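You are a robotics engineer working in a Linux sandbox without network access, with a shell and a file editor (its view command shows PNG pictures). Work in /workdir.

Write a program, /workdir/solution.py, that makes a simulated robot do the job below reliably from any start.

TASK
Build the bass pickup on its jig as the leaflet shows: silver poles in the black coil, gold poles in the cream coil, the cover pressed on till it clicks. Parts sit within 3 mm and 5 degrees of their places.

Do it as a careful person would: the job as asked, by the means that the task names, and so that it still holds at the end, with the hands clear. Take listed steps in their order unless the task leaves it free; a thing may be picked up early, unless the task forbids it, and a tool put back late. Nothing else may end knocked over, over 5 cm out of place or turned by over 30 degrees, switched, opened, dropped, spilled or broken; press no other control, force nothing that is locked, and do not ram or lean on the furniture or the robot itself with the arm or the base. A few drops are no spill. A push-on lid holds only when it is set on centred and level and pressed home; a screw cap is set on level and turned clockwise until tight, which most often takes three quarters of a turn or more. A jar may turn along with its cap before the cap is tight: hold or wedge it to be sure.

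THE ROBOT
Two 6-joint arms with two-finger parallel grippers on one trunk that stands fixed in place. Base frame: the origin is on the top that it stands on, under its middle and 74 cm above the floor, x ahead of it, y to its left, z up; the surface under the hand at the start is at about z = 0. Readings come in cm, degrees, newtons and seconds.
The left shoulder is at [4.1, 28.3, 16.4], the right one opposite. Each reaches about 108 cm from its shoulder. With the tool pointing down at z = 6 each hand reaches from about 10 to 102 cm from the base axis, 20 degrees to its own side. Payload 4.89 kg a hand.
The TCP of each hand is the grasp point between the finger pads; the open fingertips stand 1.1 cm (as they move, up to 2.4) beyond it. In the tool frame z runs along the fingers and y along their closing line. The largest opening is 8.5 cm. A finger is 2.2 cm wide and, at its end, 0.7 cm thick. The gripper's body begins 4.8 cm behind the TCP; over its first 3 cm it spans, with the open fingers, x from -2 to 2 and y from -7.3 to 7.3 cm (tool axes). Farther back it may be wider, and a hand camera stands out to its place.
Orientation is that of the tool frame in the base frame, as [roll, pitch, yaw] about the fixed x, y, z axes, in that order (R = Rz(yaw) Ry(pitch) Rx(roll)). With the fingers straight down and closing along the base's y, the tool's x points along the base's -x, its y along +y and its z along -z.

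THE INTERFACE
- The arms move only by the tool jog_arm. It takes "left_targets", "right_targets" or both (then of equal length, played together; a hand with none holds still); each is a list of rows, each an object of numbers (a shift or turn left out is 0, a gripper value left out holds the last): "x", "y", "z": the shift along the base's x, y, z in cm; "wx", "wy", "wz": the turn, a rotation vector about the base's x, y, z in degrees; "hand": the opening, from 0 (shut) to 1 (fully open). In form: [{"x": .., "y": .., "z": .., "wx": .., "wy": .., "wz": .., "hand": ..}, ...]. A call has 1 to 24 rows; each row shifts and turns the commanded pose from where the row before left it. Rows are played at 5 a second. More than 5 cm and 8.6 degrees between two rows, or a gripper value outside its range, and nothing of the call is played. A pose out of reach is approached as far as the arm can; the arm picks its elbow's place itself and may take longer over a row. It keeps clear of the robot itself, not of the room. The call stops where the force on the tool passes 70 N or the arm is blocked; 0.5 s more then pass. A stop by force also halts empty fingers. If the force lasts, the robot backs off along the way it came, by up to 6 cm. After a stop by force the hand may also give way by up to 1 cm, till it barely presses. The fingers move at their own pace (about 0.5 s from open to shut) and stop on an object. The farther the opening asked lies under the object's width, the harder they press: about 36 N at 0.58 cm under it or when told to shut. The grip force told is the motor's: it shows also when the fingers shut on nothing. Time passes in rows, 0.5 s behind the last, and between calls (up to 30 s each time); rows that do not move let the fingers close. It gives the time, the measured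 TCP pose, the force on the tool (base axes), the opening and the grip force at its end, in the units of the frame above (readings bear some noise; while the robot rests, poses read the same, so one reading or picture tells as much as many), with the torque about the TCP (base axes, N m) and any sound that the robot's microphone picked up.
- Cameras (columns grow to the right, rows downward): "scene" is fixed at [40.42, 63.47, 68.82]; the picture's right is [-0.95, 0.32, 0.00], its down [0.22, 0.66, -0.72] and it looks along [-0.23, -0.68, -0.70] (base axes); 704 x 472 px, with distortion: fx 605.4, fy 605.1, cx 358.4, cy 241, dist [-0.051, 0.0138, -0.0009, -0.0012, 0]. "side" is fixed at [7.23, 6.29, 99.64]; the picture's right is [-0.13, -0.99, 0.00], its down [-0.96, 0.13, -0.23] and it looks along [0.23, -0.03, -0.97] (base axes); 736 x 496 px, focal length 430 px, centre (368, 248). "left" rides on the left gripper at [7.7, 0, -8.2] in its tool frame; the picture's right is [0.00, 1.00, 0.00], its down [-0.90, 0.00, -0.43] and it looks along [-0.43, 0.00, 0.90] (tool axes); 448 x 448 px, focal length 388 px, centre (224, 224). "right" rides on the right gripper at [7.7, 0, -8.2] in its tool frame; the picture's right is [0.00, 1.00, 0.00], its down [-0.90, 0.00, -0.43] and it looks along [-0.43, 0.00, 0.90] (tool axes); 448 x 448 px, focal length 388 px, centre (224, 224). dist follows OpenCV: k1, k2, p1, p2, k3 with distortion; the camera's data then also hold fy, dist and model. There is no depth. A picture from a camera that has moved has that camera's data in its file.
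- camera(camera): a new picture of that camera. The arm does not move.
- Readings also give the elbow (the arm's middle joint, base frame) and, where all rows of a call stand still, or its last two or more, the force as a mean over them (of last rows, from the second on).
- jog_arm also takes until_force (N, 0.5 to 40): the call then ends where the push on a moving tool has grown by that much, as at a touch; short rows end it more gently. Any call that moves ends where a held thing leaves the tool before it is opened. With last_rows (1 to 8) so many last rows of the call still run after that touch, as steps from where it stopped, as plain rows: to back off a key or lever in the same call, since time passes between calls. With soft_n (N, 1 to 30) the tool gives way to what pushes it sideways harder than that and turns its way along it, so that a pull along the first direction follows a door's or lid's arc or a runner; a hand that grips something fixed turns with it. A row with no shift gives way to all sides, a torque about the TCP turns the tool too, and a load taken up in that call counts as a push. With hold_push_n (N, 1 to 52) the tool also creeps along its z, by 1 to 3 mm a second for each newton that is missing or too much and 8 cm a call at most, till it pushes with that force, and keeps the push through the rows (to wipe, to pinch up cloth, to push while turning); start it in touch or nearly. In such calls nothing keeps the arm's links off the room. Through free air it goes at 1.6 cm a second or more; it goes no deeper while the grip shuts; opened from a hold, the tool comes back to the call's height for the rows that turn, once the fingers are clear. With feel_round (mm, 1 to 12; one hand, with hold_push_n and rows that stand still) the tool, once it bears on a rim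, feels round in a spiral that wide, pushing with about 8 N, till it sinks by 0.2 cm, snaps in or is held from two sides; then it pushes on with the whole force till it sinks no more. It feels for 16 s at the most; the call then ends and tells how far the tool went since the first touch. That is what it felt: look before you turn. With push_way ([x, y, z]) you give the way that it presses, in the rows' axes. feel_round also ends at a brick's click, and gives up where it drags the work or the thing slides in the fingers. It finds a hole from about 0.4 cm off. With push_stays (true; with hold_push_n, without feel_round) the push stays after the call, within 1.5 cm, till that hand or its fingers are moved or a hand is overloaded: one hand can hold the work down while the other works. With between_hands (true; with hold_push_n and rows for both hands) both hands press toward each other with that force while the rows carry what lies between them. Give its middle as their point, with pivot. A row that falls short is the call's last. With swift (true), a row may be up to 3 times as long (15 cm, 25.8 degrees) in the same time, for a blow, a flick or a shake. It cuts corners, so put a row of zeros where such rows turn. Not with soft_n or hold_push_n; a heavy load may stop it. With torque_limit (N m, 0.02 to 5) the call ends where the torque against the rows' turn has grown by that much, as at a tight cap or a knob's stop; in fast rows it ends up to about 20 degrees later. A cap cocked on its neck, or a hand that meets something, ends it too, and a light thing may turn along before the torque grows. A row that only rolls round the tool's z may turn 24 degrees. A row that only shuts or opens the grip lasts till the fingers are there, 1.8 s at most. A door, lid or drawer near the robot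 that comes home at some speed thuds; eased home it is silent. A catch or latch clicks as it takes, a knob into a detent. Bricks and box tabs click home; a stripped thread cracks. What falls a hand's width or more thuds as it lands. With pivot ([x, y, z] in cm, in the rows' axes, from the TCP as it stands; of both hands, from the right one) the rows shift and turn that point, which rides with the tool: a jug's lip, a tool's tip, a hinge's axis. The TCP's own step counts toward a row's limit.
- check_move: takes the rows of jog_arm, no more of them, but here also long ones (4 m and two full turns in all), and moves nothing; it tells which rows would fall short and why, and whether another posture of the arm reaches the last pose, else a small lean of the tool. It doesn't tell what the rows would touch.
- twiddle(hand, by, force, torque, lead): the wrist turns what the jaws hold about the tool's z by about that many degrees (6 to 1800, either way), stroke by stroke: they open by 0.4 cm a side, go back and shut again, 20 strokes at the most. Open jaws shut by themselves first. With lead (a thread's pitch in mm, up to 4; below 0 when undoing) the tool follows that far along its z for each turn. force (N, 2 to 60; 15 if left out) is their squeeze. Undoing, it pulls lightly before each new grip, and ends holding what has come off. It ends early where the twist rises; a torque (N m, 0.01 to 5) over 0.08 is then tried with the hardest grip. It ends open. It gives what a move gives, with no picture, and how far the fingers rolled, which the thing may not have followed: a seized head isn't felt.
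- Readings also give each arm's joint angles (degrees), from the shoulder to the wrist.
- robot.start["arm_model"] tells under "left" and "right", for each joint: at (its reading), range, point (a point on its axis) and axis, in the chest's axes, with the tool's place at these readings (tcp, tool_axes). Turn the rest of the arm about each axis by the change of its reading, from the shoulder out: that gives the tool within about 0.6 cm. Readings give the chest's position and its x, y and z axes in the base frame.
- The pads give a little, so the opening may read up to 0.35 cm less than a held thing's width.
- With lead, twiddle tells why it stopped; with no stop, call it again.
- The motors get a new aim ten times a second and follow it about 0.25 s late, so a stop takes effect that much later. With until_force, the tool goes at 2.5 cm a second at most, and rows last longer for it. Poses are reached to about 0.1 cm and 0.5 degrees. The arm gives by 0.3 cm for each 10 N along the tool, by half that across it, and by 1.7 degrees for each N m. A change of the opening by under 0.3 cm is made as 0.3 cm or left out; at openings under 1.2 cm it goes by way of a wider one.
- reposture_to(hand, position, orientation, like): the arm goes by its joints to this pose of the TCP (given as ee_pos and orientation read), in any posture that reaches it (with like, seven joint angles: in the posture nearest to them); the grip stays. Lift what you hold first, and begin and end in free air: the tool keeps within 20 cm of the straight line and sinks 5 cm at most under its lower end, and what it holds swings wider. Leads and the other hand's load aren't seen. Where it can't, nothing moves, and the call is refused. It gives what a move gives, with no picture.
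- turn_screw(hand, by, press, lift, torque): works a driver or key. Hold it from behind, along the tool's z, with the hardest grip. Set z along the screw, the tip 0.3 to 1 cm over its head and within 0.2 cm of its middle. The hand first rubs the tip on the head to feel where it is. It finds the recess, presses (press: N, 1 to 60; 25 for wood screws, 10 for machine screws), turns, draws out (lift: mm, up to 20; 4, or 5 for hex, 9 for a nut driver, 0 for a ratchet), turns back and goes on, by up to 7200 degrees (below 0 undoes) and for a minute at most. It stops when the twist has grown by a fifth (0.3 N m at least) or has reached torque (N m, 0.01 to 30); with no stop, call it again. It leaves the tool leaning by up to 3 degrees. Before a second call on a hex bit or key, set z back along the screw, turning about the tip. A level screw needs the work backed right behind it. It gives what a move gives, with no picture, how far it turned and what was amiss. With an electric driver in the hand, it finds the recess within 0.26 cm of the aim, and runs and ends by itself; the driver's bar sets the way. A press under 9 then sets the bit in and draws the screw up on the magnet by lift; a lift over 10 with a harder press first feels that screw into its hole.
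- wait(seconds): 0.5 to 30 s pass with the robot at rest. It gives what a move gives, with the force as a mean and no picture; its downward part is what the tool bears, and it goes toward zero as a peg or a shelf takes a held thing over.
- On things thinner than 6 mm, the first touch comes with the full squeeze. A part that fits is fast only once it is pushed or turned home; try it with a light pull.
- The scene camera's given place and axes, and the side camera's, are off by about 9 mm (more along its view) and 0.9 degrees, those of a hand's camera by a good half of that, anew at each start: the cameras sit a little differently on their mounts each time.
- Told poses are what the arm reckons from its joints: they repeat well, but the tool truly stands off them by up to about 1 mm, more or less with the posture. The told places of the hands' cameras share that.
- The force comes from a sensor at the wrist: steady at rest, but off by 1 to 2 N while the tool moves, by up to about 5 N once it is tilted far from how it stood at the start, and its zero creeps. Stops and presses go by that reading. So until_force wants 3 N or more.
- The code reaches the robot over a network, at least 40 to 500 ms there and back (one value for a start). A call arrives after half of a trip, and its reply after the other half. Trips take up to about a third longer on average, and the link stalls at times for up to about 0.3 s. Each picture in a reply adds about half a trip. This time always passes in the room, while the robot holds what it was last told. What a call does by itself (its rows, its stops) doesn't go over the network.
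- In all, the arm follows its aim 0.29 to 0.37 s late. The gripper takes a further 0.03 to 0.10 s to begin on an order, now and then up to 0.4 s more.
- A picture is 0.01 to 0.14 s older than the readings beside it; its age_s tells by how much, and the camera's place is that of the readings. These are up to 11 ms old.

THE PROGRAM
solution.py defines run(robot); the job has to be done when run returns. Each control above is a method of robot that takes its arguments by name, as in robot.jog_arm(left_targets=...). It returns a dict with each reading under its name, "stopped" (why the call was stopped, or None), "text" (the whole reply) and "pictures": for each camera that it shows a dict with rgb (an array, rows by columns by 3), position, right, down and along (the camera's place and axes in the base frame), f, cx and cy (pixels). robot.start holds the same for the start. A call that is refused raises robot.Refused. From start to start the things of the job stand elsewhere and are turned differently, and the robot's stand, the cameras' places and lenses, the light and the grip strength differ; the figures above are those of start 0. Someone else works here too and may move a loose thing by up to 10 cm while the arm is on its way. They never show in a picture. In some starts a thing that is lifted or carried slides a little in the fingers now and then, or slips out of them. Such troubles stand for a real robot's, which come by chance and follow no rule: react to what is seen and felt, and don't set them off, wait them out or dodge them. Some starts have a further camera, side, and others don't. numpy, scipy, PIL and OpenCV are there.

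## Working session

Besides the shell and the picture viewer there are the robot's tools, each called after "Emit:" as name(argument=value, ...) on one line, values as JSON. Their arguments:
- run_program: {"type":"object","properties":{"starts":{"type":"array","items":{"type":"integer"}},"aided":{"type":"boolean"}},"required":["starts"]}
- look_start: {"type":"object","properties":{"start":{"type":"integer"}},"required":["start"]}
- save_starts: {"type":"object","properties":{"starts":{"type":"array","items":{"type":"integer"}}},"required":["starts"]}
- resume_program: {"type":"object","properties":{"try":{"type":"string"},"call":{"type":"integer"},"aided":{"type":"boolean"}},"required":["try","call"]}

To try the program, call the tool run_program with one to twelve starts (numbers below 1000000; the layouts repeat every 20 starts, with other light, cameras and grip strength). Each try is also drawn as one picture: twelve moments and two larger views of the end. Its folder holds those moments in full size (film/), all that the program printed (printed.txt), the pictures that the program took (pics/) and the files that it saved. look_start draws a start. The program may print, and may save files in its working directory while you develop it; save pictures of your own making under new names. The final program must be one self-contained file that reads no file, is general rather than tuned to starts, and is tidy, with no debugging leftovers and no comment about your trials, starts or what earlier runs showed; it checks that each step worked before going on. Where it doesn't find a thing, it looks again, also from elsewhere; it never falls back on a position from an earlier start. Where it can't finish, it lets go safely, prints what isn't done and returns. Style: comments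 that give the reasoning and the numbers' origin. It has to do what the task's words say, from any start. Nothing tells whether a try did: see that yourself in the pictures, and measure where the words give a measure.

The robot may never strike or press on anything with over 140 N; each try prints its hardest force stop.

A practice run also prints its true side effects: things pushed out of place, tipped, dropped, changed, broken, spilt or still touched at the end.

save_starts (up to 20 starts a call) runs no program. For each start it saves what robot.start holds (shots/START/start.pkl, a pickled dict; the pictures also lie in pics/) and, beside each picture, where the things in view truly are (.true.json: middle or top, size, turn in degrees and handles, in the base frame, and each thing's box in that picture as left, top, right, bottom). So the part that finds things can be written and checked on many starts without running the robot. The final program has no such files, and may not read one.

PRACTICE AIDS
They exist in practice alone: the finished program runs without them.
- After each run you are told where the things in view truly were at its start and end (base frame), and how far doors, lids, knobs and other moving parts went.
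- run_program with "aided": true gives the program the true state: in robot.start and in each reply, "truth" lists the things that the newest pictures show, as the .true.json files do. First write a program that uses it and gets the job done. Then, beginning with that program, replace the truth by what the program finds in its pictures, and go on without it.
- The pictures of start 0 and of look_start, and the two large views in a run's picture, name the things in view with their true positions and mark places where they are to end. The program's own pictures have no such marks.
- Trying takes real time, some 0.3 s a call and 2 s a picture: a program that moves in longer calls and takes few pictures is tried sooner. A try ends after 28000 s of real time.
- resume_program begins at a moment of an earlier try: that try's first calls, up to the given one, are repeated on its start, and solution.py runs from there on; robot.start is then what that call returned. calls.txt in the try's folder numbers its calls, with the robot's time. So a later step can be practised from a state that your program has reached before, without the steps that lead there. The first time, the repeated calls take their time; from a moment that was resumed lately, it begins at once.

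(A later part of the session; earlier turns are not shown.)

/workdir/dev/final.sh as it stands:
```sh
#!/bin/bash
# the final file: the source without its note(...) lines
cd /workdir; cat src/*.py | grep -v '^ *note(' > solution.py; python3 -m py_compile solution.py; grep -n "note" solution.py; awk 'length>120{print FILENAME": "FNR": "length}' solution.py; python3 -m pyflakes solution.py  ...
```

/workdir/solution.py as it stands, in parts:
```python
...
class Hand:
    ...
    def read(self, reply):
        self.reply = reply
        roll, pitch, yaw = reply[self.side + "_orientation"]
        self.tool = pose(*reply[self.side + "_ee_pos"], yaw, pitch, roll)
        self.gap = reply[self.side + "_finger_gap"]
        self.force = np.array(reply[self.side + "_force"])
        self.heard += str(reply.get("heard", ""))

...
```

View /workdir/view/a.png

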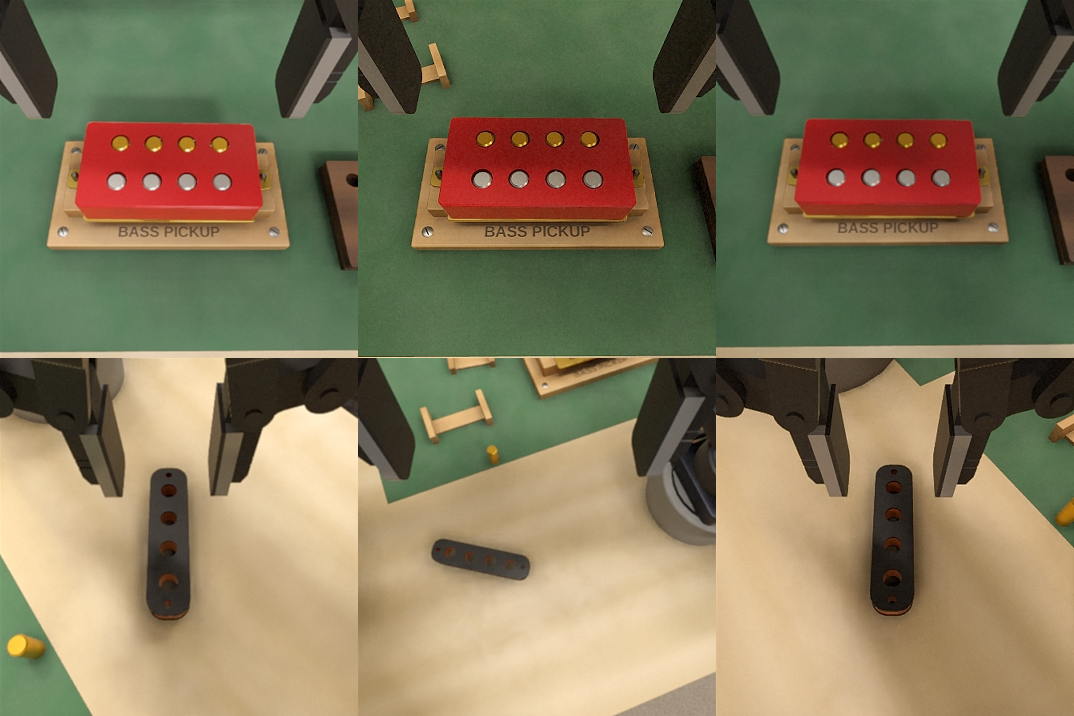

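Emit:
run_program(starts=[160,161,162,163,164,165,166,167,168,169,170,171])

```text
start 160: the program ran to its end; ended at 1027 s after 579 calls; force stops 0; side effects: none; picture: runs/032_start160/film.png
truly, at the start (base frame, cm): base plate middle [33.7, 19.0, 1.8], turned 66.0 degrees; bar magnet middle [36.1, 21.3, 1.3], turned -70.0 degrees; black coil middle [8.7, 14.9, 0.7], turned 49.0 degrees; silver pole piece middle [16.4, 2.9, 1.1], turned -62.0 degrees; silver pole piece middle [19.6, 7.0, 1.1], turned -111.0 degrees; silver pole piece middle [15.5, -21.6, 1.1], turned -122.0 degrees; silver pole piece middle [37.3, -2.2, 1.1], turned 87.0 degrees; cream coil middle [37.0, -15.4, 0.7], turned -36.0 degrees; gold pole piece middle [40.8, -24.0, 1.1], turned -154.0 degrees; gold pole piece middle [34.6, 7.8, 1.1], turned -22.0 degrees; gold pole piece middle [43.1, 9.5, 1.1], turned 159.0 degrees; gold pole piece middle [31.6, -7.2, 1.1], turned -95.0 degrees; bass cover middle [7.5, -21.3, 1.1], turned 154.0 degrees; magnet rest middle [36.0, 21.2, 0.5], turned -70.0 degrees; switch tip middle [34.3, 41.5, 1.6], turned -90.0 degrees; knurled nut middle [30.3, 41.5, 1.8], turned -90.0 degrees
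truly, at the end (base frame, cm): base plate middle [24.8, 3.0, 3.2], turned 90.0 degrees; bar magnet middle [24.8, 3.0, 2.9], turned -90.0 degrees; black coil middle [23.6, 3.1, 3.9], turned 90.0 degrees; silver pole piece middle [23.6, 0.2, 3.7], turned -94.0 degrees; silver pole piece middle [23.7, 5.9, 3.7], turned 161.0 degrees; silver pole piece middle [23.6, 4.0, 3.7], turned -64.0 degrees; silver pole piece middle [23.7, 2.1, 3.7], turned 145.0 degrees; cream coil middle [26.0, 3.1, 3.9], turned 90.0 degrees; gold pole piece middle [26.0, 0.2, 3.7], turned -64.0 degrees; gold pole piece middle [26.0, 2.1, 3.7], turned -78.0 degrees; gold pole piece middle [26.0, 5.9, 3.7], turned 101.0 degrees; gold pole piece middle [26.0, 4.0, 3.7], turned -38.0 degrees; bass cover middle [24.8, 3.0, 3.7], turned 91.0 degrees; control knob middle [42.8, 50.3, 1.0], turned -90.0 degrees; switch tip middle [34.3, 41.5, 1.6], turned -90.0 degrees; control knob middle [42.8, 55.9, 1.0], turned -90.0 degrees
Setback: the plate slipped out.
Setback: the plate slipped out.
Setback: the cover isn't where it was.
The pickup is built and its cover has clicked.
pictures 120 cpu 220

start 161: the program ran to its end; ended at 679 s after 422 calls; force stops 0; side effects: none; picture: runs/032_start161/film.png
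truly, at the start (base frame, cm): base plate middle [20.4, 25.6, 0.8], turned -88.0 degrees; bar magnet middle [19.6, 15.2, 1.3], turned -126.0 degrees; black coil middle [44.7, 22.0, 0.7], turned -110.0 degrees; silver pole piece middle [19.7, 9.1, 1.1], turned -145.0 degrees; silver pole piece middle [29.9, 10.6, 1.1], turned 167.0 degrees; silver pole piece middle [21.7, -5.9, 1.1], turned 32.0 degrees; silver pole piece middle [37.1, -1.0, 1.1], turned -46.0 degrees; cream coil middle [43.9, -9.7, 0.7], turned -146.0 degrees; gold pole piece middle [36.1, -8.4, 1.1], turned 45.0 degrees; gold pole piece middle [20.7, -25.2, 1.1], turned -122.0 degrees; gold pole piece middle [42.1, -3.1, 1.1], turned -5.0 degrees; gold pole piece middle [39.3, 9.3, 1.1], turned -104.0 degrees; bass cover middle [13.2, -7.2, 1.1], turned -33.0 degrees; leaflet middle [61.1, 0.5, 13.3], turned -90.0 degrees; switch tip middle [39.3, 36.5, 1.6], turned -90.0 degrees; knurled nut middle [35.3, 36.5, 1.8], turned -90.0 degrees
truly, at the end (base frame, cm): base plate middle [29.8, -2.0, 3.2], turned -90.0 degrees; bar magnet middle [29.8, -2.0, 2.9], turned -90.0 degrees; black coil middle [28.6, -2.0, 3.9], turned 90.0 degrees; silver pole piece middle [28.6, -4.8, 3.7], turned 168.0 degrees; silver pole piece middle [28.6, -1.0, 3.7], turned 106.0 degrees; silver pole piece middle [28.6, -2.9, 3.7], turned 78.0 degrees; silver pole piece middle [28.6, 0.9, 3.7], turned 14.0 degrees; cream coil middle [31.0, -2.0, 3.9], turned -90.0 degrees; gold pole piece middle [31.0, -1.0, 3.7], turned 119.0 degrees; gold pole piece middle [31.0, -2.9, 3.7], turned -48.0 degrees; gold pole piece middle [31.0, -4.8, 3.7], turned 53.0 degrees; gold pole piece middle [31.0, 0.9, 3.7], turned -164.0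 degrees; bass cover middle [29.8, -2.0, 3.7], turned -90.0 degrees; control knob middle [47.8, 45.3, 1.0], turned -90.0 degrees; control knob middle [47.8, 50.9, 1.0], turned -90.0 degrees; pickup cover middle [39.3, 45.3, 0.9], turned -86.0 degrees
The pickup is built and its cover has clicked.
pictures 82 cpu 63

start 162: the program ran to its end; ended at 582 s after 406 calls; force stops 0; side effects: none; picture: runs/032_start162/film.png
truly, at the start (base frame, cm): base plate middle [9.9, 14.6, 0.8], turned 35.0 degrees; bar magnet middle [27.1, 21.0, 1.3], turned -93.0 degrees; black coil middle [31.5, -1.6, 0.7], turned 88.0 degrees; silver pole piece middle [36.1, -9.5, 1.1], turned 130.0 degrees; silver pole piece middle [35.2, -12.5, 1.1], turned -156.0 degrees; silver pole piece middle [32.5, -17.3, 1.1], turned 120.0 degrees; silver pole piece middle [32.3, -21.4, 1.1], turned 67.0 degrees; cream coil middle [12.1, 6.6, 0.7], turned 110.0 degrees; gold pole piece middle [31.5, 8.9, 1.1], turned -49.0 degrees; gold pole piece middle [44.5, 10.6, 1.1], turned -79.0 degrees; gold pole piece middle [30.6, -12.9, 1.1], turned -9.0 degrees; gold pole piece middle [15.1, -3.1, 1.1], turned -9.0 degrees; bass cover middle [38.1, 9.5, 1.1], turned 84.0 degrees; leaflet middle [58.1, 5.5, 13.3], turned -90.0 degrees; switch tip middle [34.3, 41.5, 1.6], turned -90.0 degrees; knurled nut middle [30.3, 41.5, 1.8], turned -90.0 degrees
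truly, at the end (base frame, cm): base plate middle [24.8, 3.0, 3.2], turned -90.0 degrees; bar magnet middle [24.8, 2.9, 2.9], turned -90.0 degrees; black coil middle [23.5, 2.9, 3.9], turned 90.0 degrees; silver pole piece middle [23.5, 2.0, 3.7], turned -168.0 degrees; silver pole piece middle [23.5, 0.1, 3.7], turned -108.0 degrees; silver pole piece middle [23.5, 5.8, 3.7], turned -165.0 degrees; silver pole piece middle [23.5, 3.9, 3.7], turned 137.0 degrees; cream coil middle [25.9, 2.9, 3.9], turned 90.0 degrees; gold pole piece middle [25.9, 0.1, 3.7], turned -128.0 degrees; gold pole piece middle [25.9, 2.0, 3.7], turned -140.0 degrees; gold pole piece middle [26.0, 3.9, 3.7], turned 48.0 degrees; gold pole piece middle [26.0, 5.8, 3.7], turned 19.0 degrees; bass cover middle [24.8, 3.0, 3.7], turned 90.0 degrees; control knob middle [42.8, 50.3, 1.0], turned -90.0 degrees; switch tip middle [34.3, 41.5, 1.6], turned -90.0 degrees; control knob middle [42.8, 55.9, 1.0], turned -90.0 degrees
The pickup is built and its cover has clicked.
pictures 81 cpu 65

start 163: the program ran to its end; ended at 709 s after 464 calls; force stops 0; side effects: none; picture: runs/032_start163/film.png
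truly, at the start (base frame, cm): base plate middle [38.1, 15.3, 2.0], turned -12.0 degrees; bar magnet middle [35.9, 11.8, 1.3], turned -89.0 degrees; black coil middle [40.2, -1.1, 0.7], turned -106.0 degrees; silver pole piece middle [14.4, 6.1, 1.1], turned -41.0 degrees; silver pole piece middle [44.3, -29.1, 1.1], turned 67.0 degrees; silver pole piece middle [20.1, -9.7, 1.1], turned -137.0 degrees; silver pole piece middle [37.2, -23.6, 1.1], turned 137.0 degrees; cream coil middle [38.3, -12.8, 0.7], turned 84.0 degrees; gold pole piece middle [43.9, -9.7, 1.1], turned -34.0 degrees; gold pole piece middle [15.5, -5.9, 1.1], turned 89.0 degrees; gold pole piece middle [23.8, -9.8, 1.1], turned 46.0 degrees; bass cover middle [13.4, -19.8, 1.1], turned 103.0 degrees; leaflet middle [61.1, -4.8, 13.3], turned -91.0 degrees; magnet rest middle [35.9, 11.8, 0.5], turned -89.0 degrees; plate rest middle [26.8, 14.5, 0.7], turned -90.0 degrees; peg board middle [33.3, 36.5, 1.0], turned -90.0 degrees
truly, at the end (base frame, cm): base plate middle [29.8, -2.0, 3.2], turned -90.0 degrees; bar magnet middle [29.8, -2.0, 2.9], turned -90.0 degrees; black coil middle [28.6, -2.0, 3.9], turned -90.0 degrees; silver pole piece middle [28.6, -2.9, 3.7], turned -104.0 degrees; silver pole piece middle [28.6, 0.8, 3.7], turned 158.0 degrees; silver pole piece middle [28.7, -4.9, 3.7], turned -93.0 degrees; silver pole piece middle [28.6, -1.0, 3.7], turned -146.0 degrees; cream coil middle [31.0, -2.0, 3.9], turned 90.0 degrees; gold pole piece middle [31.0, 0.9, 3.7], turned 17.0 degrees; gold pole piece middle [31.0, -2.9, 3.7], turned 120.0 degrees; gold pole piece middle [31.0, -4.8, 3.7], turned 91.0 degrees; gold pole piece middle [31.0, -1.0, 3.7], turned 163.0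 degrees; bass cover middle [29.8, -2.0, 3.7], turned 91.0 degrees; control knob middle [47.8, 45.3, 1.0], turned -90.0 degrees; control knob middle [47.8, 50.9, 1.0], turned -90.0 degrees; pickup cover middle [39.3, 45.3, 0.9], turned -86.0 degrees
Setback: the magnet slipped out.
Setback: the silver pole slipped out.
Setback: the silver pole isn't where it was.
The pickup is built and its cover has clicked.
pictures 94 cpu 72

start 164: the program ran to its end; ended at 897 s after 705 calls; force stops 0; side effects: none; picture: runs/032_start164/film.png
truly, at the start (base frame, cm): base plate middle [21.6, 12.4, 2.2], turned -95.0 degrees; bar magnet middle [24.3, 18.7, 1.3], turned -55.0 degrees; black coil middle [36.7, 13.9, 0.7], turned -96.0 degrees; silver pole piece middle [14.0, -3.1, 1.1], turned -94.0 degrees; silver pole piece middle [34.7, -31.6, 1.1], turned 91.0 degrees; silver pole piece middle [38.4, -21.8, 1.1], turned 95.0 degrees; silver pole piece middle [11.4, -12.2, 1.1], turned 146.0 degrees; cream coil middle [17.3, 6.5, 0.7], turned -145.0 degrees; gold pole piece middle [35.8, -25.5, 1.1], turned 65.0 degrees; gold pole piece middle [16.8, 0.8, 1.1], turned -158.0 degrees; gold pole piece middle [16.0, -33.3, 1.1], turned 61.0 degrees; gold pole piece middle [15.2, -10.8, 1.1], turned 16.0 degrees; bass cover middle [40.9, -12.9, 1.1], turned -98.0 degrees; leaflet middle [60.7, -1.7, 13.3], turned -87.0 degrees; control knob middle [47.8, 45.3, 1.0], turned -90.0 degrees; peg board middle [33.3, 36.5, 1.0], turned -90.0 degrees
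truly, at the end (base frame, cm): base plate middle [29.8, -2.0, 3.2], turned -90.0 degrees; bar magnet middle [29.8, -1.9, 2.9], turned -90.0 degrees; black coil middle [28.7, -2.0, 3.9], turned -90.0 degrees; silver pole piece middle [28.7, -4.8, 3.7], turned -50.0 degrees; silver pole piece middle [28.7, -2.9, 3.7], turned -178.0 degrees; silver pole piece middle [28.7, -1.0, 3.7], turned 166.0 degrees; silver pole piece middle [28.7, 0.9, 3.7], turned -16.0 degrees; cream coil middle [31.1, -2.0, 3.9], turned -90.0 degrees; gold pole piece middle [31.1, -1.0, 3.7], turned 159.0 degrees; gold pole piece middle [31.1, -2.9, 3.7], turned 169.0 degrees; gold pole piece middle [31.0, 0.9, 3.7], turned 75.0 degrees; gold pole piece middle [31.1, -4.8, 3.7], turned 61.0 degrees; bass cover middle [29.8, -2.0, 3.7], turned -90.0 degrees; control knob middle [47.8, 45.3, 1.0], turned -90.0 degrees; control knob middle [47.8, 50.9, 1.0], turned -90.0 degrees; pickup cover middle [39.3, 45.3, 0.9], turned -86.0 degrees
Setback: the magnet slipped out.
Setback: the silver pole slipped out.
Setback: the silver pole isn't where it was.
The pickup is built and its cover has clicked.
pictures 102 cpu 123

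start 165: the program ran to its end; ended at 633 s after 414 calls; force stops 0; side effects: none; picture: runs/032_start165/film.png
truly, at the start (base frame, cm): base plate middle [35.2, 20.0, 0.8], turned -92.0 degrees; bar magnet middle [28.6, 19.7, 1.3], turned -119.0 degrees; black coil middle [8.3, 20.3, 0.7], turned 2.0 degrees; silver pole piece middle [29.7, -23.5, 1.1], turned 126.0 degrees; silver pole piece middle [30.2, -3.0, 1.1], turned -150.0 degrees; silver pole piece middle [12.0, 1.1, 1.1], turned -118.0 degrees; silver pole piece middle [41.5, 1.8, 1.1], turned 140.0 degrees; cream coil middle [36.2, 3.0, 0.7], turned -68.0 degrees; gold pole piece middle [36.4, 11.5, 1.1], turned 99.0 degrees; gold pole piece middle [38.9, -5.3, 1.1], turned -12.0 degrees; gold pole piece middle [32.8, -5.9, 1.1], turned 156.0 degrees; gold pole piece middle [8.0, -5.1, 1.1], turned 147.0 degrees; bass cover middle [38.3, -23.2, 1.1], turned 127.0 degrees; leaflet middle [56.2, -2.9, 13.3], turned -91.0 degrees; magnet rest middle [28.6, 19.7, 0.5], turned -119.0 degrees; switch tip middle [34.3, 41.5, 1.6], turned -90.0 degrees
truly, at the end (base frame, cm): base plate middle [24.8, 3.0, 3.2], turned -90.0 degrees; bar magnet middle [24.7, 3.0, 2.9], turned 89.0 degrees; black coil middle [23.5, 2.9, 3.9], turned 90.0 degrees; silver pole piece middle [23.5, 3.9, 3.7], turned -162.0 degrees; silver pole piece middle [23.5, 5.8, 3.7], turned -61.0 degrees; silver pole piece middle [23.5, 0.1, 3.7], turned -176.0 degrees; silver pole piece middle [23.5, 2.0, 3.7], turned 79.0 degrees; cream coil middle [25.9, 2.9, 3.9], turned -90.0 degrees; gold pole piece middle [25.9, 0.1, 3.7], turned 42.0 degrees; gold pole piece middle [25.9, 3.9, 3.7], turned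 48.0 degrees; gold pole piece middle [25.9, 5.8, 3.7], turned -143.0 degrees; gold pole piece middle [26.0, 2.0, 3.7], turned 109.0 degrees; bass cover middle [24.8, 3.0, 3.7], turned -90.0 degrees; control knob middle [42.8, 50.3, 1.0], turned -90.0 degrees; switch tip middle [34.3, 41.5, 1.6], turned -90.0 degrees; control knob middle [42.8, 55.9, 1.0], turned -90.0 degrees
The pickup is built and its cover has clicked.
pictures 80 cpu 63

start 166: the program ran to its end; ended at 677 s after 406 calls; force stops 0; side effects: none; picture: runs/032_start166/film.png
truly, at the start (base frame, cm): base plate middle [37.2, 20.9, 2.0], turned -56.0 degrees; bar magnet middle [41.9, 21.4, 1.3], turned -69.0 degrees; black coil middle [20.5, 18.9, 0.7], turned 21.0 degrees; silver pole piece middle [15.7, 7.5, 1.1], turned 111.0 degrees; silver pole piece middle [23.8, -25.0, 1.1], turned 34.0 degrees; silver pole piece middle [12.2, -1.2, 1.1], turned -65.0 degrees; silver pole piece middle [42.1, -0.9, 1.1], turned -178.0 degrees; cream coil middle [34.2, 7.5, 0.7], turned -57.0 degrees; gold pole piece middle [15.3, -12.9, 1.1], turned 5.0 degrees; gold pole piece middle [9.5, -7.3, 1.1], turned -67.0 degrees; gold pole piece middle [30.5, -23.1, 1.1], turned 98.0 degrees; gold pole piece middle [31.6, -19.2, 1.1], turned 82.0 degrees; bass cover middle [38.5, -10.5, 1.1], turned -100.0 degrees; leaflet middle [57.8, 10.6, 13.3], turned -91.0 degrees; magnet rest middle [41.9, 21.4, 0.5], turned -69.0 degrees; plate rest middle [34.4, 18.6, 0.7], turned -69.0 degrees
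truly, at the end (base frame, cm): base plate middle [24.8, 8.0, 3.2], turned -90.0 degrees; bar magnet middle [24.8, 8.0, 2.9], turned -90.0 degrees; black coil middle [23.6, 7.9, 3.9], turned -90.0 degrees; silver pole piece middle [23.6, 7.0, 3.7], turned 72.0 degrees; silver pole piece middle [23.6, 10.8, 3.7], turned 105.0 degrees; silver pole piece middle [23.6, 5.1, 3.7], turned -10.0 degrees; silver pole piece middle [23.6, 8.9, 3.7], turned -116.0 degrees; cream coil middle [26.0, 8.0, 3.9], turned -90.0 degrees; gold pole piece middle [26.0, 10.8, 3.7], turned 48.0 degrees; gold pole piece middle [26.0, 7.0, 3.7], turned -48.0 degrees; gold pole piece middle [26.0, 5.1, 3.7], turned 168.0 degrees; gold pole piece middle [26.0, 8.9, 3.7], turned 160.0 degrees; bass cover middle [24.8, 8.0, 3.7], turned -90.0 degrees; control knob middle [42.8, 55.3, 1.0], turned -90.0 degrees; peg board middle [28.3, 46.5, 1.0], turned -90.0 degrees; magnet rest middle [41.9, 21.4, 0.5], turned -69.0 degrees
The pickup is built and its cover has clicked.
pictures 81 cpu 58

start 167: the program ran to its end; ended at 731 s after 424 calls; force stops 0; side effects: none; picture: runs/032_start167/film.png
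truly, at the start (base frame, cm): base plate middle [10.2, 7.2, 0.8], turned -91.0 degrees; bar magnet middle [24.6, 26.7, 1.3], turned -74.0 degrees; black coil middle [35.7, 23.3, 0.7], turned 87.0 degrees; silver pole piece middle [18.2, -26.2, 1.1], turned 30.0 degrees; silver pole piece middle [8.8, -8.2, 1.1], turned 12.0 degrees; silver pole piece middle [3.6, -16.5, 1.1], turned -166.0 degrees; silver pole piece middle [24.6, 18.2, 1.1], turned -35.0 degrees; cream coil middle [32.5, 7.0, 0.7], turned -114.0 degrees; gold pole piece middle [28.9, 17.2, 1.1], turned -158.0 degrees; gold pole piece middle [33.3, 14.5, 1.1], turned -33.0 degrees; gold pole piece middle [8.2, 15.9, 1.1], turned 150.0 degrees; gold pole piece middle [23.5, -23.1, 1.1], turned -13.0 degrees; bass cover middle [31.3, -10.3, 1.1], turned 70.0 degrees; leaflet middle [52.5, 11.0, 13.3], turned -89.0 degrees; magnet rest middle [24.6, 26.7, 0.5], turned -74.0 degrees; switch tip middle [29.3, 46.5, 1.6], turned -90.0 degrees
truly, at the end (base frame, cm): base plate middle [19.8, 8.0, 3.2], turned -90.0 degrees; bar magnet middle [19.8, 8.0, 2.9], turned -90.0 degrees; black coil middle [18.6, 7.9, 3.9], turned 90.0 degrees; silver pole piece middle [18.6, 5.1, 3.7], turned 91.0 degrees; silver pole piece middle [18.6, 8.9, 3.7], turned 24.0 degrees; silver pole piece middle [18.6, 6.9, 3.7], turned -139.0 degrees; silver pole piece middle [18.6, 10.8, 3.7], turned -100.0 degrees; cream coil middle [21.0, 7.9, 3.9], turned -90.0 degrees; gold pole piece middle [21.0, 5.1, 3.7], turned 139.0 degrees; gold pole piece middle [21.0, 8.9, 3.7], turned -96.0 degrees; gold pole piece middle [21.0, 10.8, 3.7], turned 118.0 degrees; gold pole piece middle [21.0, 7.0, 3.7], turned 64.0 degrees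; bass cover middle [19.8, 8.0, 3.7], turned 90.0 degrees; control knob middle [37.8, 55.3, 1.0], turned -90.0 degrees; switch tip middle [29.3, 46.5, 1.6], turned -90.0 degrees; control knob middle [37.8, 60.9, 1.0], turned -90.0 degrees
The pickup is built and its cover has clicked.
pictures 81 cpu 59

start 168: the program ran to its end; ended at 578 s after 411 calls; force stops 0; side effects: none; picture: runs/032_start168/film.png
truly, at the start (base frame, cm): base plate middle [43.4, 24.2, 0.8], turned -96.0 degrees; bar magnet middle [39.8, 15.6, 1.3], turned -126.0 degrees; black coil middle [13.3, 0.8, 0.7], turned 127.0 degrees; silver pole piece middle [38.8, 2.6, 1.1], turned 23.0 degrees; silver pole piece middle [4.9, -14.1, 1.1], turned -11.0 degrees; silver pole piece middle [35.7, 6.9, 1.1], turned 176.0 degrees; silver pole piece middle [14.9, -9.8, 1.1], turned -148.0 degrees; cream coil middle [37.1, -6.8, 0.7], turned -67.0 degrees; gold pole piece middle [38.9, -14.1, 1.1], turned -157.0 degrees; gold pole piece middle [47.7, -5.0, 1.1], turned 60.0 degrees; gold pole piece middle [20.4, -4.3, 1.1], turned -111.0 degrees; gold pole piece middle [21.2, 6.0, 1.1], turned 71.0 degrees; bass cover middle [25.8, -33.4, 1.1], turned 168.0 degrees; leaflet middle [61.7, -4.7, 13.3], turned -89.0 degrees; magnet rest middle [39.8, 15.6, 0.5], turned -126.0 degrees; plate rest middle [33.3, 20.3, 0.7], turned -126.0 degrees
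truly, at the end (base frame, cm): base plate middle [29.8, -2.0, 3.2], turned -90.0 degrees; bar magnet middle [29.8, -2.1, 2.9], turned 90.0 degrees; black coil middle [28.6, -2.0, 3.9], turned 90.0 degrees; silver pole piece middle [28.6, 0.9, 3.7], turned -41.0 degrees; silver pole piece middle [28.6, -3.0, 3.7], turned 15.0 degrees; silver pole piece middle [28.6, -1.1, 3.7], turned 112.0 degrees; silver pole piece middle [28.6, -4.9, 3.7], turned -104.0 degrees; cream coil middle [31.0, -2.1, 3.9], turned -90.0 degrees; gold pole piece middle [31.0, 0.8, 3.7], turned -77.0 degrees; gold pole piece middle [31.0, -1.1, 3.7], turned 121.0 degrees; gold pole piece middle [31.0, -3.0, 3.7], turned -70.0 degrees; gold pole piece middle [31.0, -4.9, 3.7], turned 23.0 degrees; bass cover middle [29.8, -2.0, 3.7], turned -90.0 degrees; control knob middle [47.8, 45.3, 1.0], turned -90.0 degrees; control knob middle [47.8, 50.9, 1.0], turned -90.0 degrees; pickup cover middle [39.3, 45.3, 0.9], turned -86.0 degrees
The pickup is built and its cover has clicked.
pictures 81 cpu 65

start 169: the program ran to its end; ended at 861 s after 507 calls; force stops 0; side effects: none; picture: runs/032_start169/film.png
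truly, at the start (base frame, cm): base plate middle [35.6, 21.6, 1.5], turned -91.0 degrees; bar magnet middle [31.9, 13.9, 1.3], turned -94.0 degrees; black coil middle [40.2, 8.9, 0.7], turned 70.0 degrees; silver pole piece middle [37.5, -20.7, 1.1], turned -137.0 degrees; silver pole piece middle [25.1, 4.9, 1.1], turned 0.0 degrees; silver pole piece middle [32.0, -33.7, 1.1], turned 64.0 degrees; silver pole piece middle [35.1, -28.4, 1.1], turned 159.0 degrees; cream coil middle [44.0, -10.7, 0.7], turned 156.0 degrees; gold pole piece middle [16.0, -28.0, 1.1], turned 110.0 degrees; gold pole piece middle [19.6, -9.5, 1.1], turned -139.0 degrees; gold pole piece middle [44.8, -24.5, 1.1], turned 89.0 degrees; gold pole piece middle [21.8, 4.2, 1.1], turned -117.0 degrees; bass cover middle [13.1, -5.1, 1.1], turned 69.0 degrees; leaflet middle [62.8, -1.4, 13.3], turned -88.0 degrees; magnet rest middle [31.9, 13.9, 0.5], turned -94.0 degrees; pole rack middle [28.3, -19.5, 0.7], turned -90.0 degrees
truly, at the end (base frame, cm): base plate middle [29.8, -2.0, 3.2], turned -90.0 degrees; bar magnet middle [29.8, -2.0, 2.9], turned -90.0 degrees; black coil middle [28.5, -2.1, 3.9], turned 90.0 degrees; silver pole piece middle [28.5, 0.8, 3.7], turned -64.0 degrees; silver pole piece middle [28.6, -3.0, 3.7], turned -74.0 degrees; silver pole piece middle [28.6, -4.9, 3.7], turned 170.0 degrees; silver pole piece middle [28.6, -1.1, 3.7], turned -109.0 degrees; cream coil middle [31.0, -2.1, 3.9], turned -90.0 degrees; gold pole piece middle [31.0, -4.9, 3.7], turned 165.0 degrees; gold pole piece middle [31.0, 0.8, 3.7], turned -105.0 degrees; gold pole piece middle [31.0, -3.0, 3.7], turned 175.0 degrees; gold pole piece middle [31.0, -1.1, 3.7], turned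 -161.0 degrees; bass cover middle [29.8, -2.0, 3.7], turned 91.0 degrees; control knob middle [47.8, 45.3, 1.0], turned -90.0 degrees; control knob middle [47.8, 50.9, 1.0], turned -90.0 degrees; pickup cover middle [39.3, 45.3, 0.9], turned -86.0 degrees
Setback: the silver pole isn't where it was.
Setback: the gold pole slipped out.
Setback: the gold pole isn't where it was.
The pickup is built and its cover has clicked.
pictures 97 cpu 94

start 170: the program ran to its end; ended at 655 s after 444 calls; force stops 0; side effects: none; picture: runs/032_start170/film.png
truly, at the start (base frame, cm): base plate middle [16.0, 30.1, 1.9], turned 142.0 degrees; bar magnet middle [33.5, 25.3, 1.3], turned -109.0 degrees; black coil middle [22.0, 5.2, 0.7], turned -56.0 degrees; silver pole piece middle [19.2, -1.5, 1.1], turned -66.0 degrees; silver pole piece middle [28.8, 21.6, 1.1], turned -54.0 degrees; silver pole piece middle [39.7, 4.9, 1.1], turned 63.0 degrees; silver pole piece middle [17.0, -10.9, 1.1], turned -136.0 degrees; cream coil middle [43.7, 16.9, 0.7], turned -135.0 degrees; gold pole piece middle [13.4, 8.4, 1.1], turned 74.0 degrees; gold pole piece middle [23.7, -18.9, 1.1], turned -1.0 degrees; gold pole piece middle [13.2, 0.5, 1.1], turned -105.0 degrees; gold pole piece middle [42.3, 8.0, 1.1], turned -169.0 degrees; bass cover middle [43.3, -24.7, 1.1], turned 95.0 degrees; leaflet middle [61.0, 9.1, 13.3], turned -85.0 degrees; magnet rest middle [33.5, 25.3, 0.5], turned -109.0 degrees; switch tip middle [39.3, 46.5, 1.6], turned -90.0 degrees
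truly, at the end (base frame, cm): base plate middle [29.8, 8.0, 3.2], turned 90.0 degrees; bar magnet middle [29.8, 8.0, 2.9], turned 90.0 degrees; black coil middle [28.5, 8.0, 3.9], turned -90.0 degrees; silver pole piece middle [28.5, 7.0, 3.7], turned -39.0 degrees; silver pole piece middle [28.5, 10.8, 3.7], turned -131.0 degrees; silver pole piece middle [28.5, 8.9, 3.7], turned 5.0 degrees; silver pole piece middle [28.5, 5.1, 3.7], turned -92.0 degrees; cream coil middle [30.9, 8.0, 3.9], turned 90.0 degrees; gold pole piece middle [30.9, 9.0, 3.7], turned 44.0 degrees; gold pole piece middle [30.9, 7.1, 3.7], turned 60.0 degrees; gold pole piece middle [30.9, 5.2, 3.7], turned -61.0 degrees; gold pole piece middle [31.0, 10.8, 3.7], turned 131.0 degrees; bass cover middle [29.8, 8.0, 3.7], turned 90.0 degrees; switch tip middle [39.3, 46.5, 1.6], turned -90.0 degrees; knurled nut middle [35.3, 46.5, 1.8], turned -90.0 degrees; control knob middle [47.8, 55.3, 1.0], turned -90.0 degrees
Setback: the fingers missed the plate.
The pickup is built and its cover has clicked.
pictures 86 cpu 67

start 171: the program ran to its end; ended at 596 s after 397 calls; force stops 0; side effects: none; picture: runs/032_start171/film.png
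truly, at the start (base frame, cm): base plate middle [28.9, 21.4, 0.8], turned -44.0 degrees; bar magnet middle [32.1, 13.5, 1.3], turned -90.0 degrees; black coil middle [43.1, 25.4, 0.7], turned -56.0 degrees; silver pole piece middle [18.8, -17.1, 1.1], turned 87.0 degrees; silver pole piece middle [38.6, -1.5, 1.1], turned -64.0 degrees; silver pole piece middle [41.3, -5.3, 1.1], turned -12.0 degrees; silver pole piece middle [42.9, -2.4, 1.1], turned 17.0 degrees; cream coil middle [42.0, -13.1, 0.7], turned 171.0 degrees; gold pole piece middle [10.0, 8.4, 1.1], turned -168.0 degrees; gold pole piece middle [42.9, -19.5, 1.1], turned -2.0 degrees; gold pole piece middle [27.9, -31.0, 1.1], turned 84.0 degrees; gold pole piece middle [22.2, -21.4, 1.1], turned 82.0 degrees; bass cover middle [15.7, -7.7, 1.1], turned 159.0 degrees; leaflet middle [61.4, -9.3, 13.3], turned -95.0 degrees; magnet rest middle [32.1, 13.5, 0.5], turned -90.0 degrees; switch tip middle [39.3, 36.5, 1.6], turned -90.0 degrees
truly, at the end (base frame, cm): base plate middle [29.8, -2.0, 3.2], turned -90.0 degrees; bar magnet middle [29.9, -1.9, 2.9], turned -90.0 degrees; black coil middle [28.7, -1.9, 3.9], turned -90.0 degrees; silver pole piece middle [28.7, 0.9, 3.7], turned 145.0 degrees; silver pole piece middle [28.7, -1.0, 3.7], turned -4.0 degrees; silver pole piece middle [28.7, -4.8, 3.7], turned 48.0 degrees; silver pole piece middle [28.7, -2.9, 3.7], turned 76.0 degrees; cream coil middle [31.1, -2.0, 3.9], turned -90.0 degrees; gold pole piece middle [31.1, -2.9, 3.7], turned 162.0 degrees; gold pole piece middle [31.1, -4.8, 3.7], turned 74.0 degrees; gold pole piece middle [31.1, -1.0, 3.7], turned 170.0 degrees; gold pole piece middle [31.1, 0.9, 3.7], turned 163.0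 degrees; bass cover middle [29.8, -2.0, 3.7], turned 90.0 degrees; switch tip middle [39.3, 36.5, 1.6], turned -90.0 degrees; knurled nut middle [35.3, 36.5, 1.8], turned -90.0 degrees; knurled nut middle [31.3, 36.5, 1.8], turned -90.0 degrees
The pickup is built and its cover has clicked.
pictures 80 cpu 59
```

```bash
cd /workdir && bash dev/final.sh && wc -l solution.py && grep -n "note(\|truth\|pickle\|open(" solution.py | head; python -c "import ast;ast.parse(open('solution.py').read())"; diff -r src dev/src_v7 && echo same
```

```text
1767 solution.py
1767 solution.py
same
```

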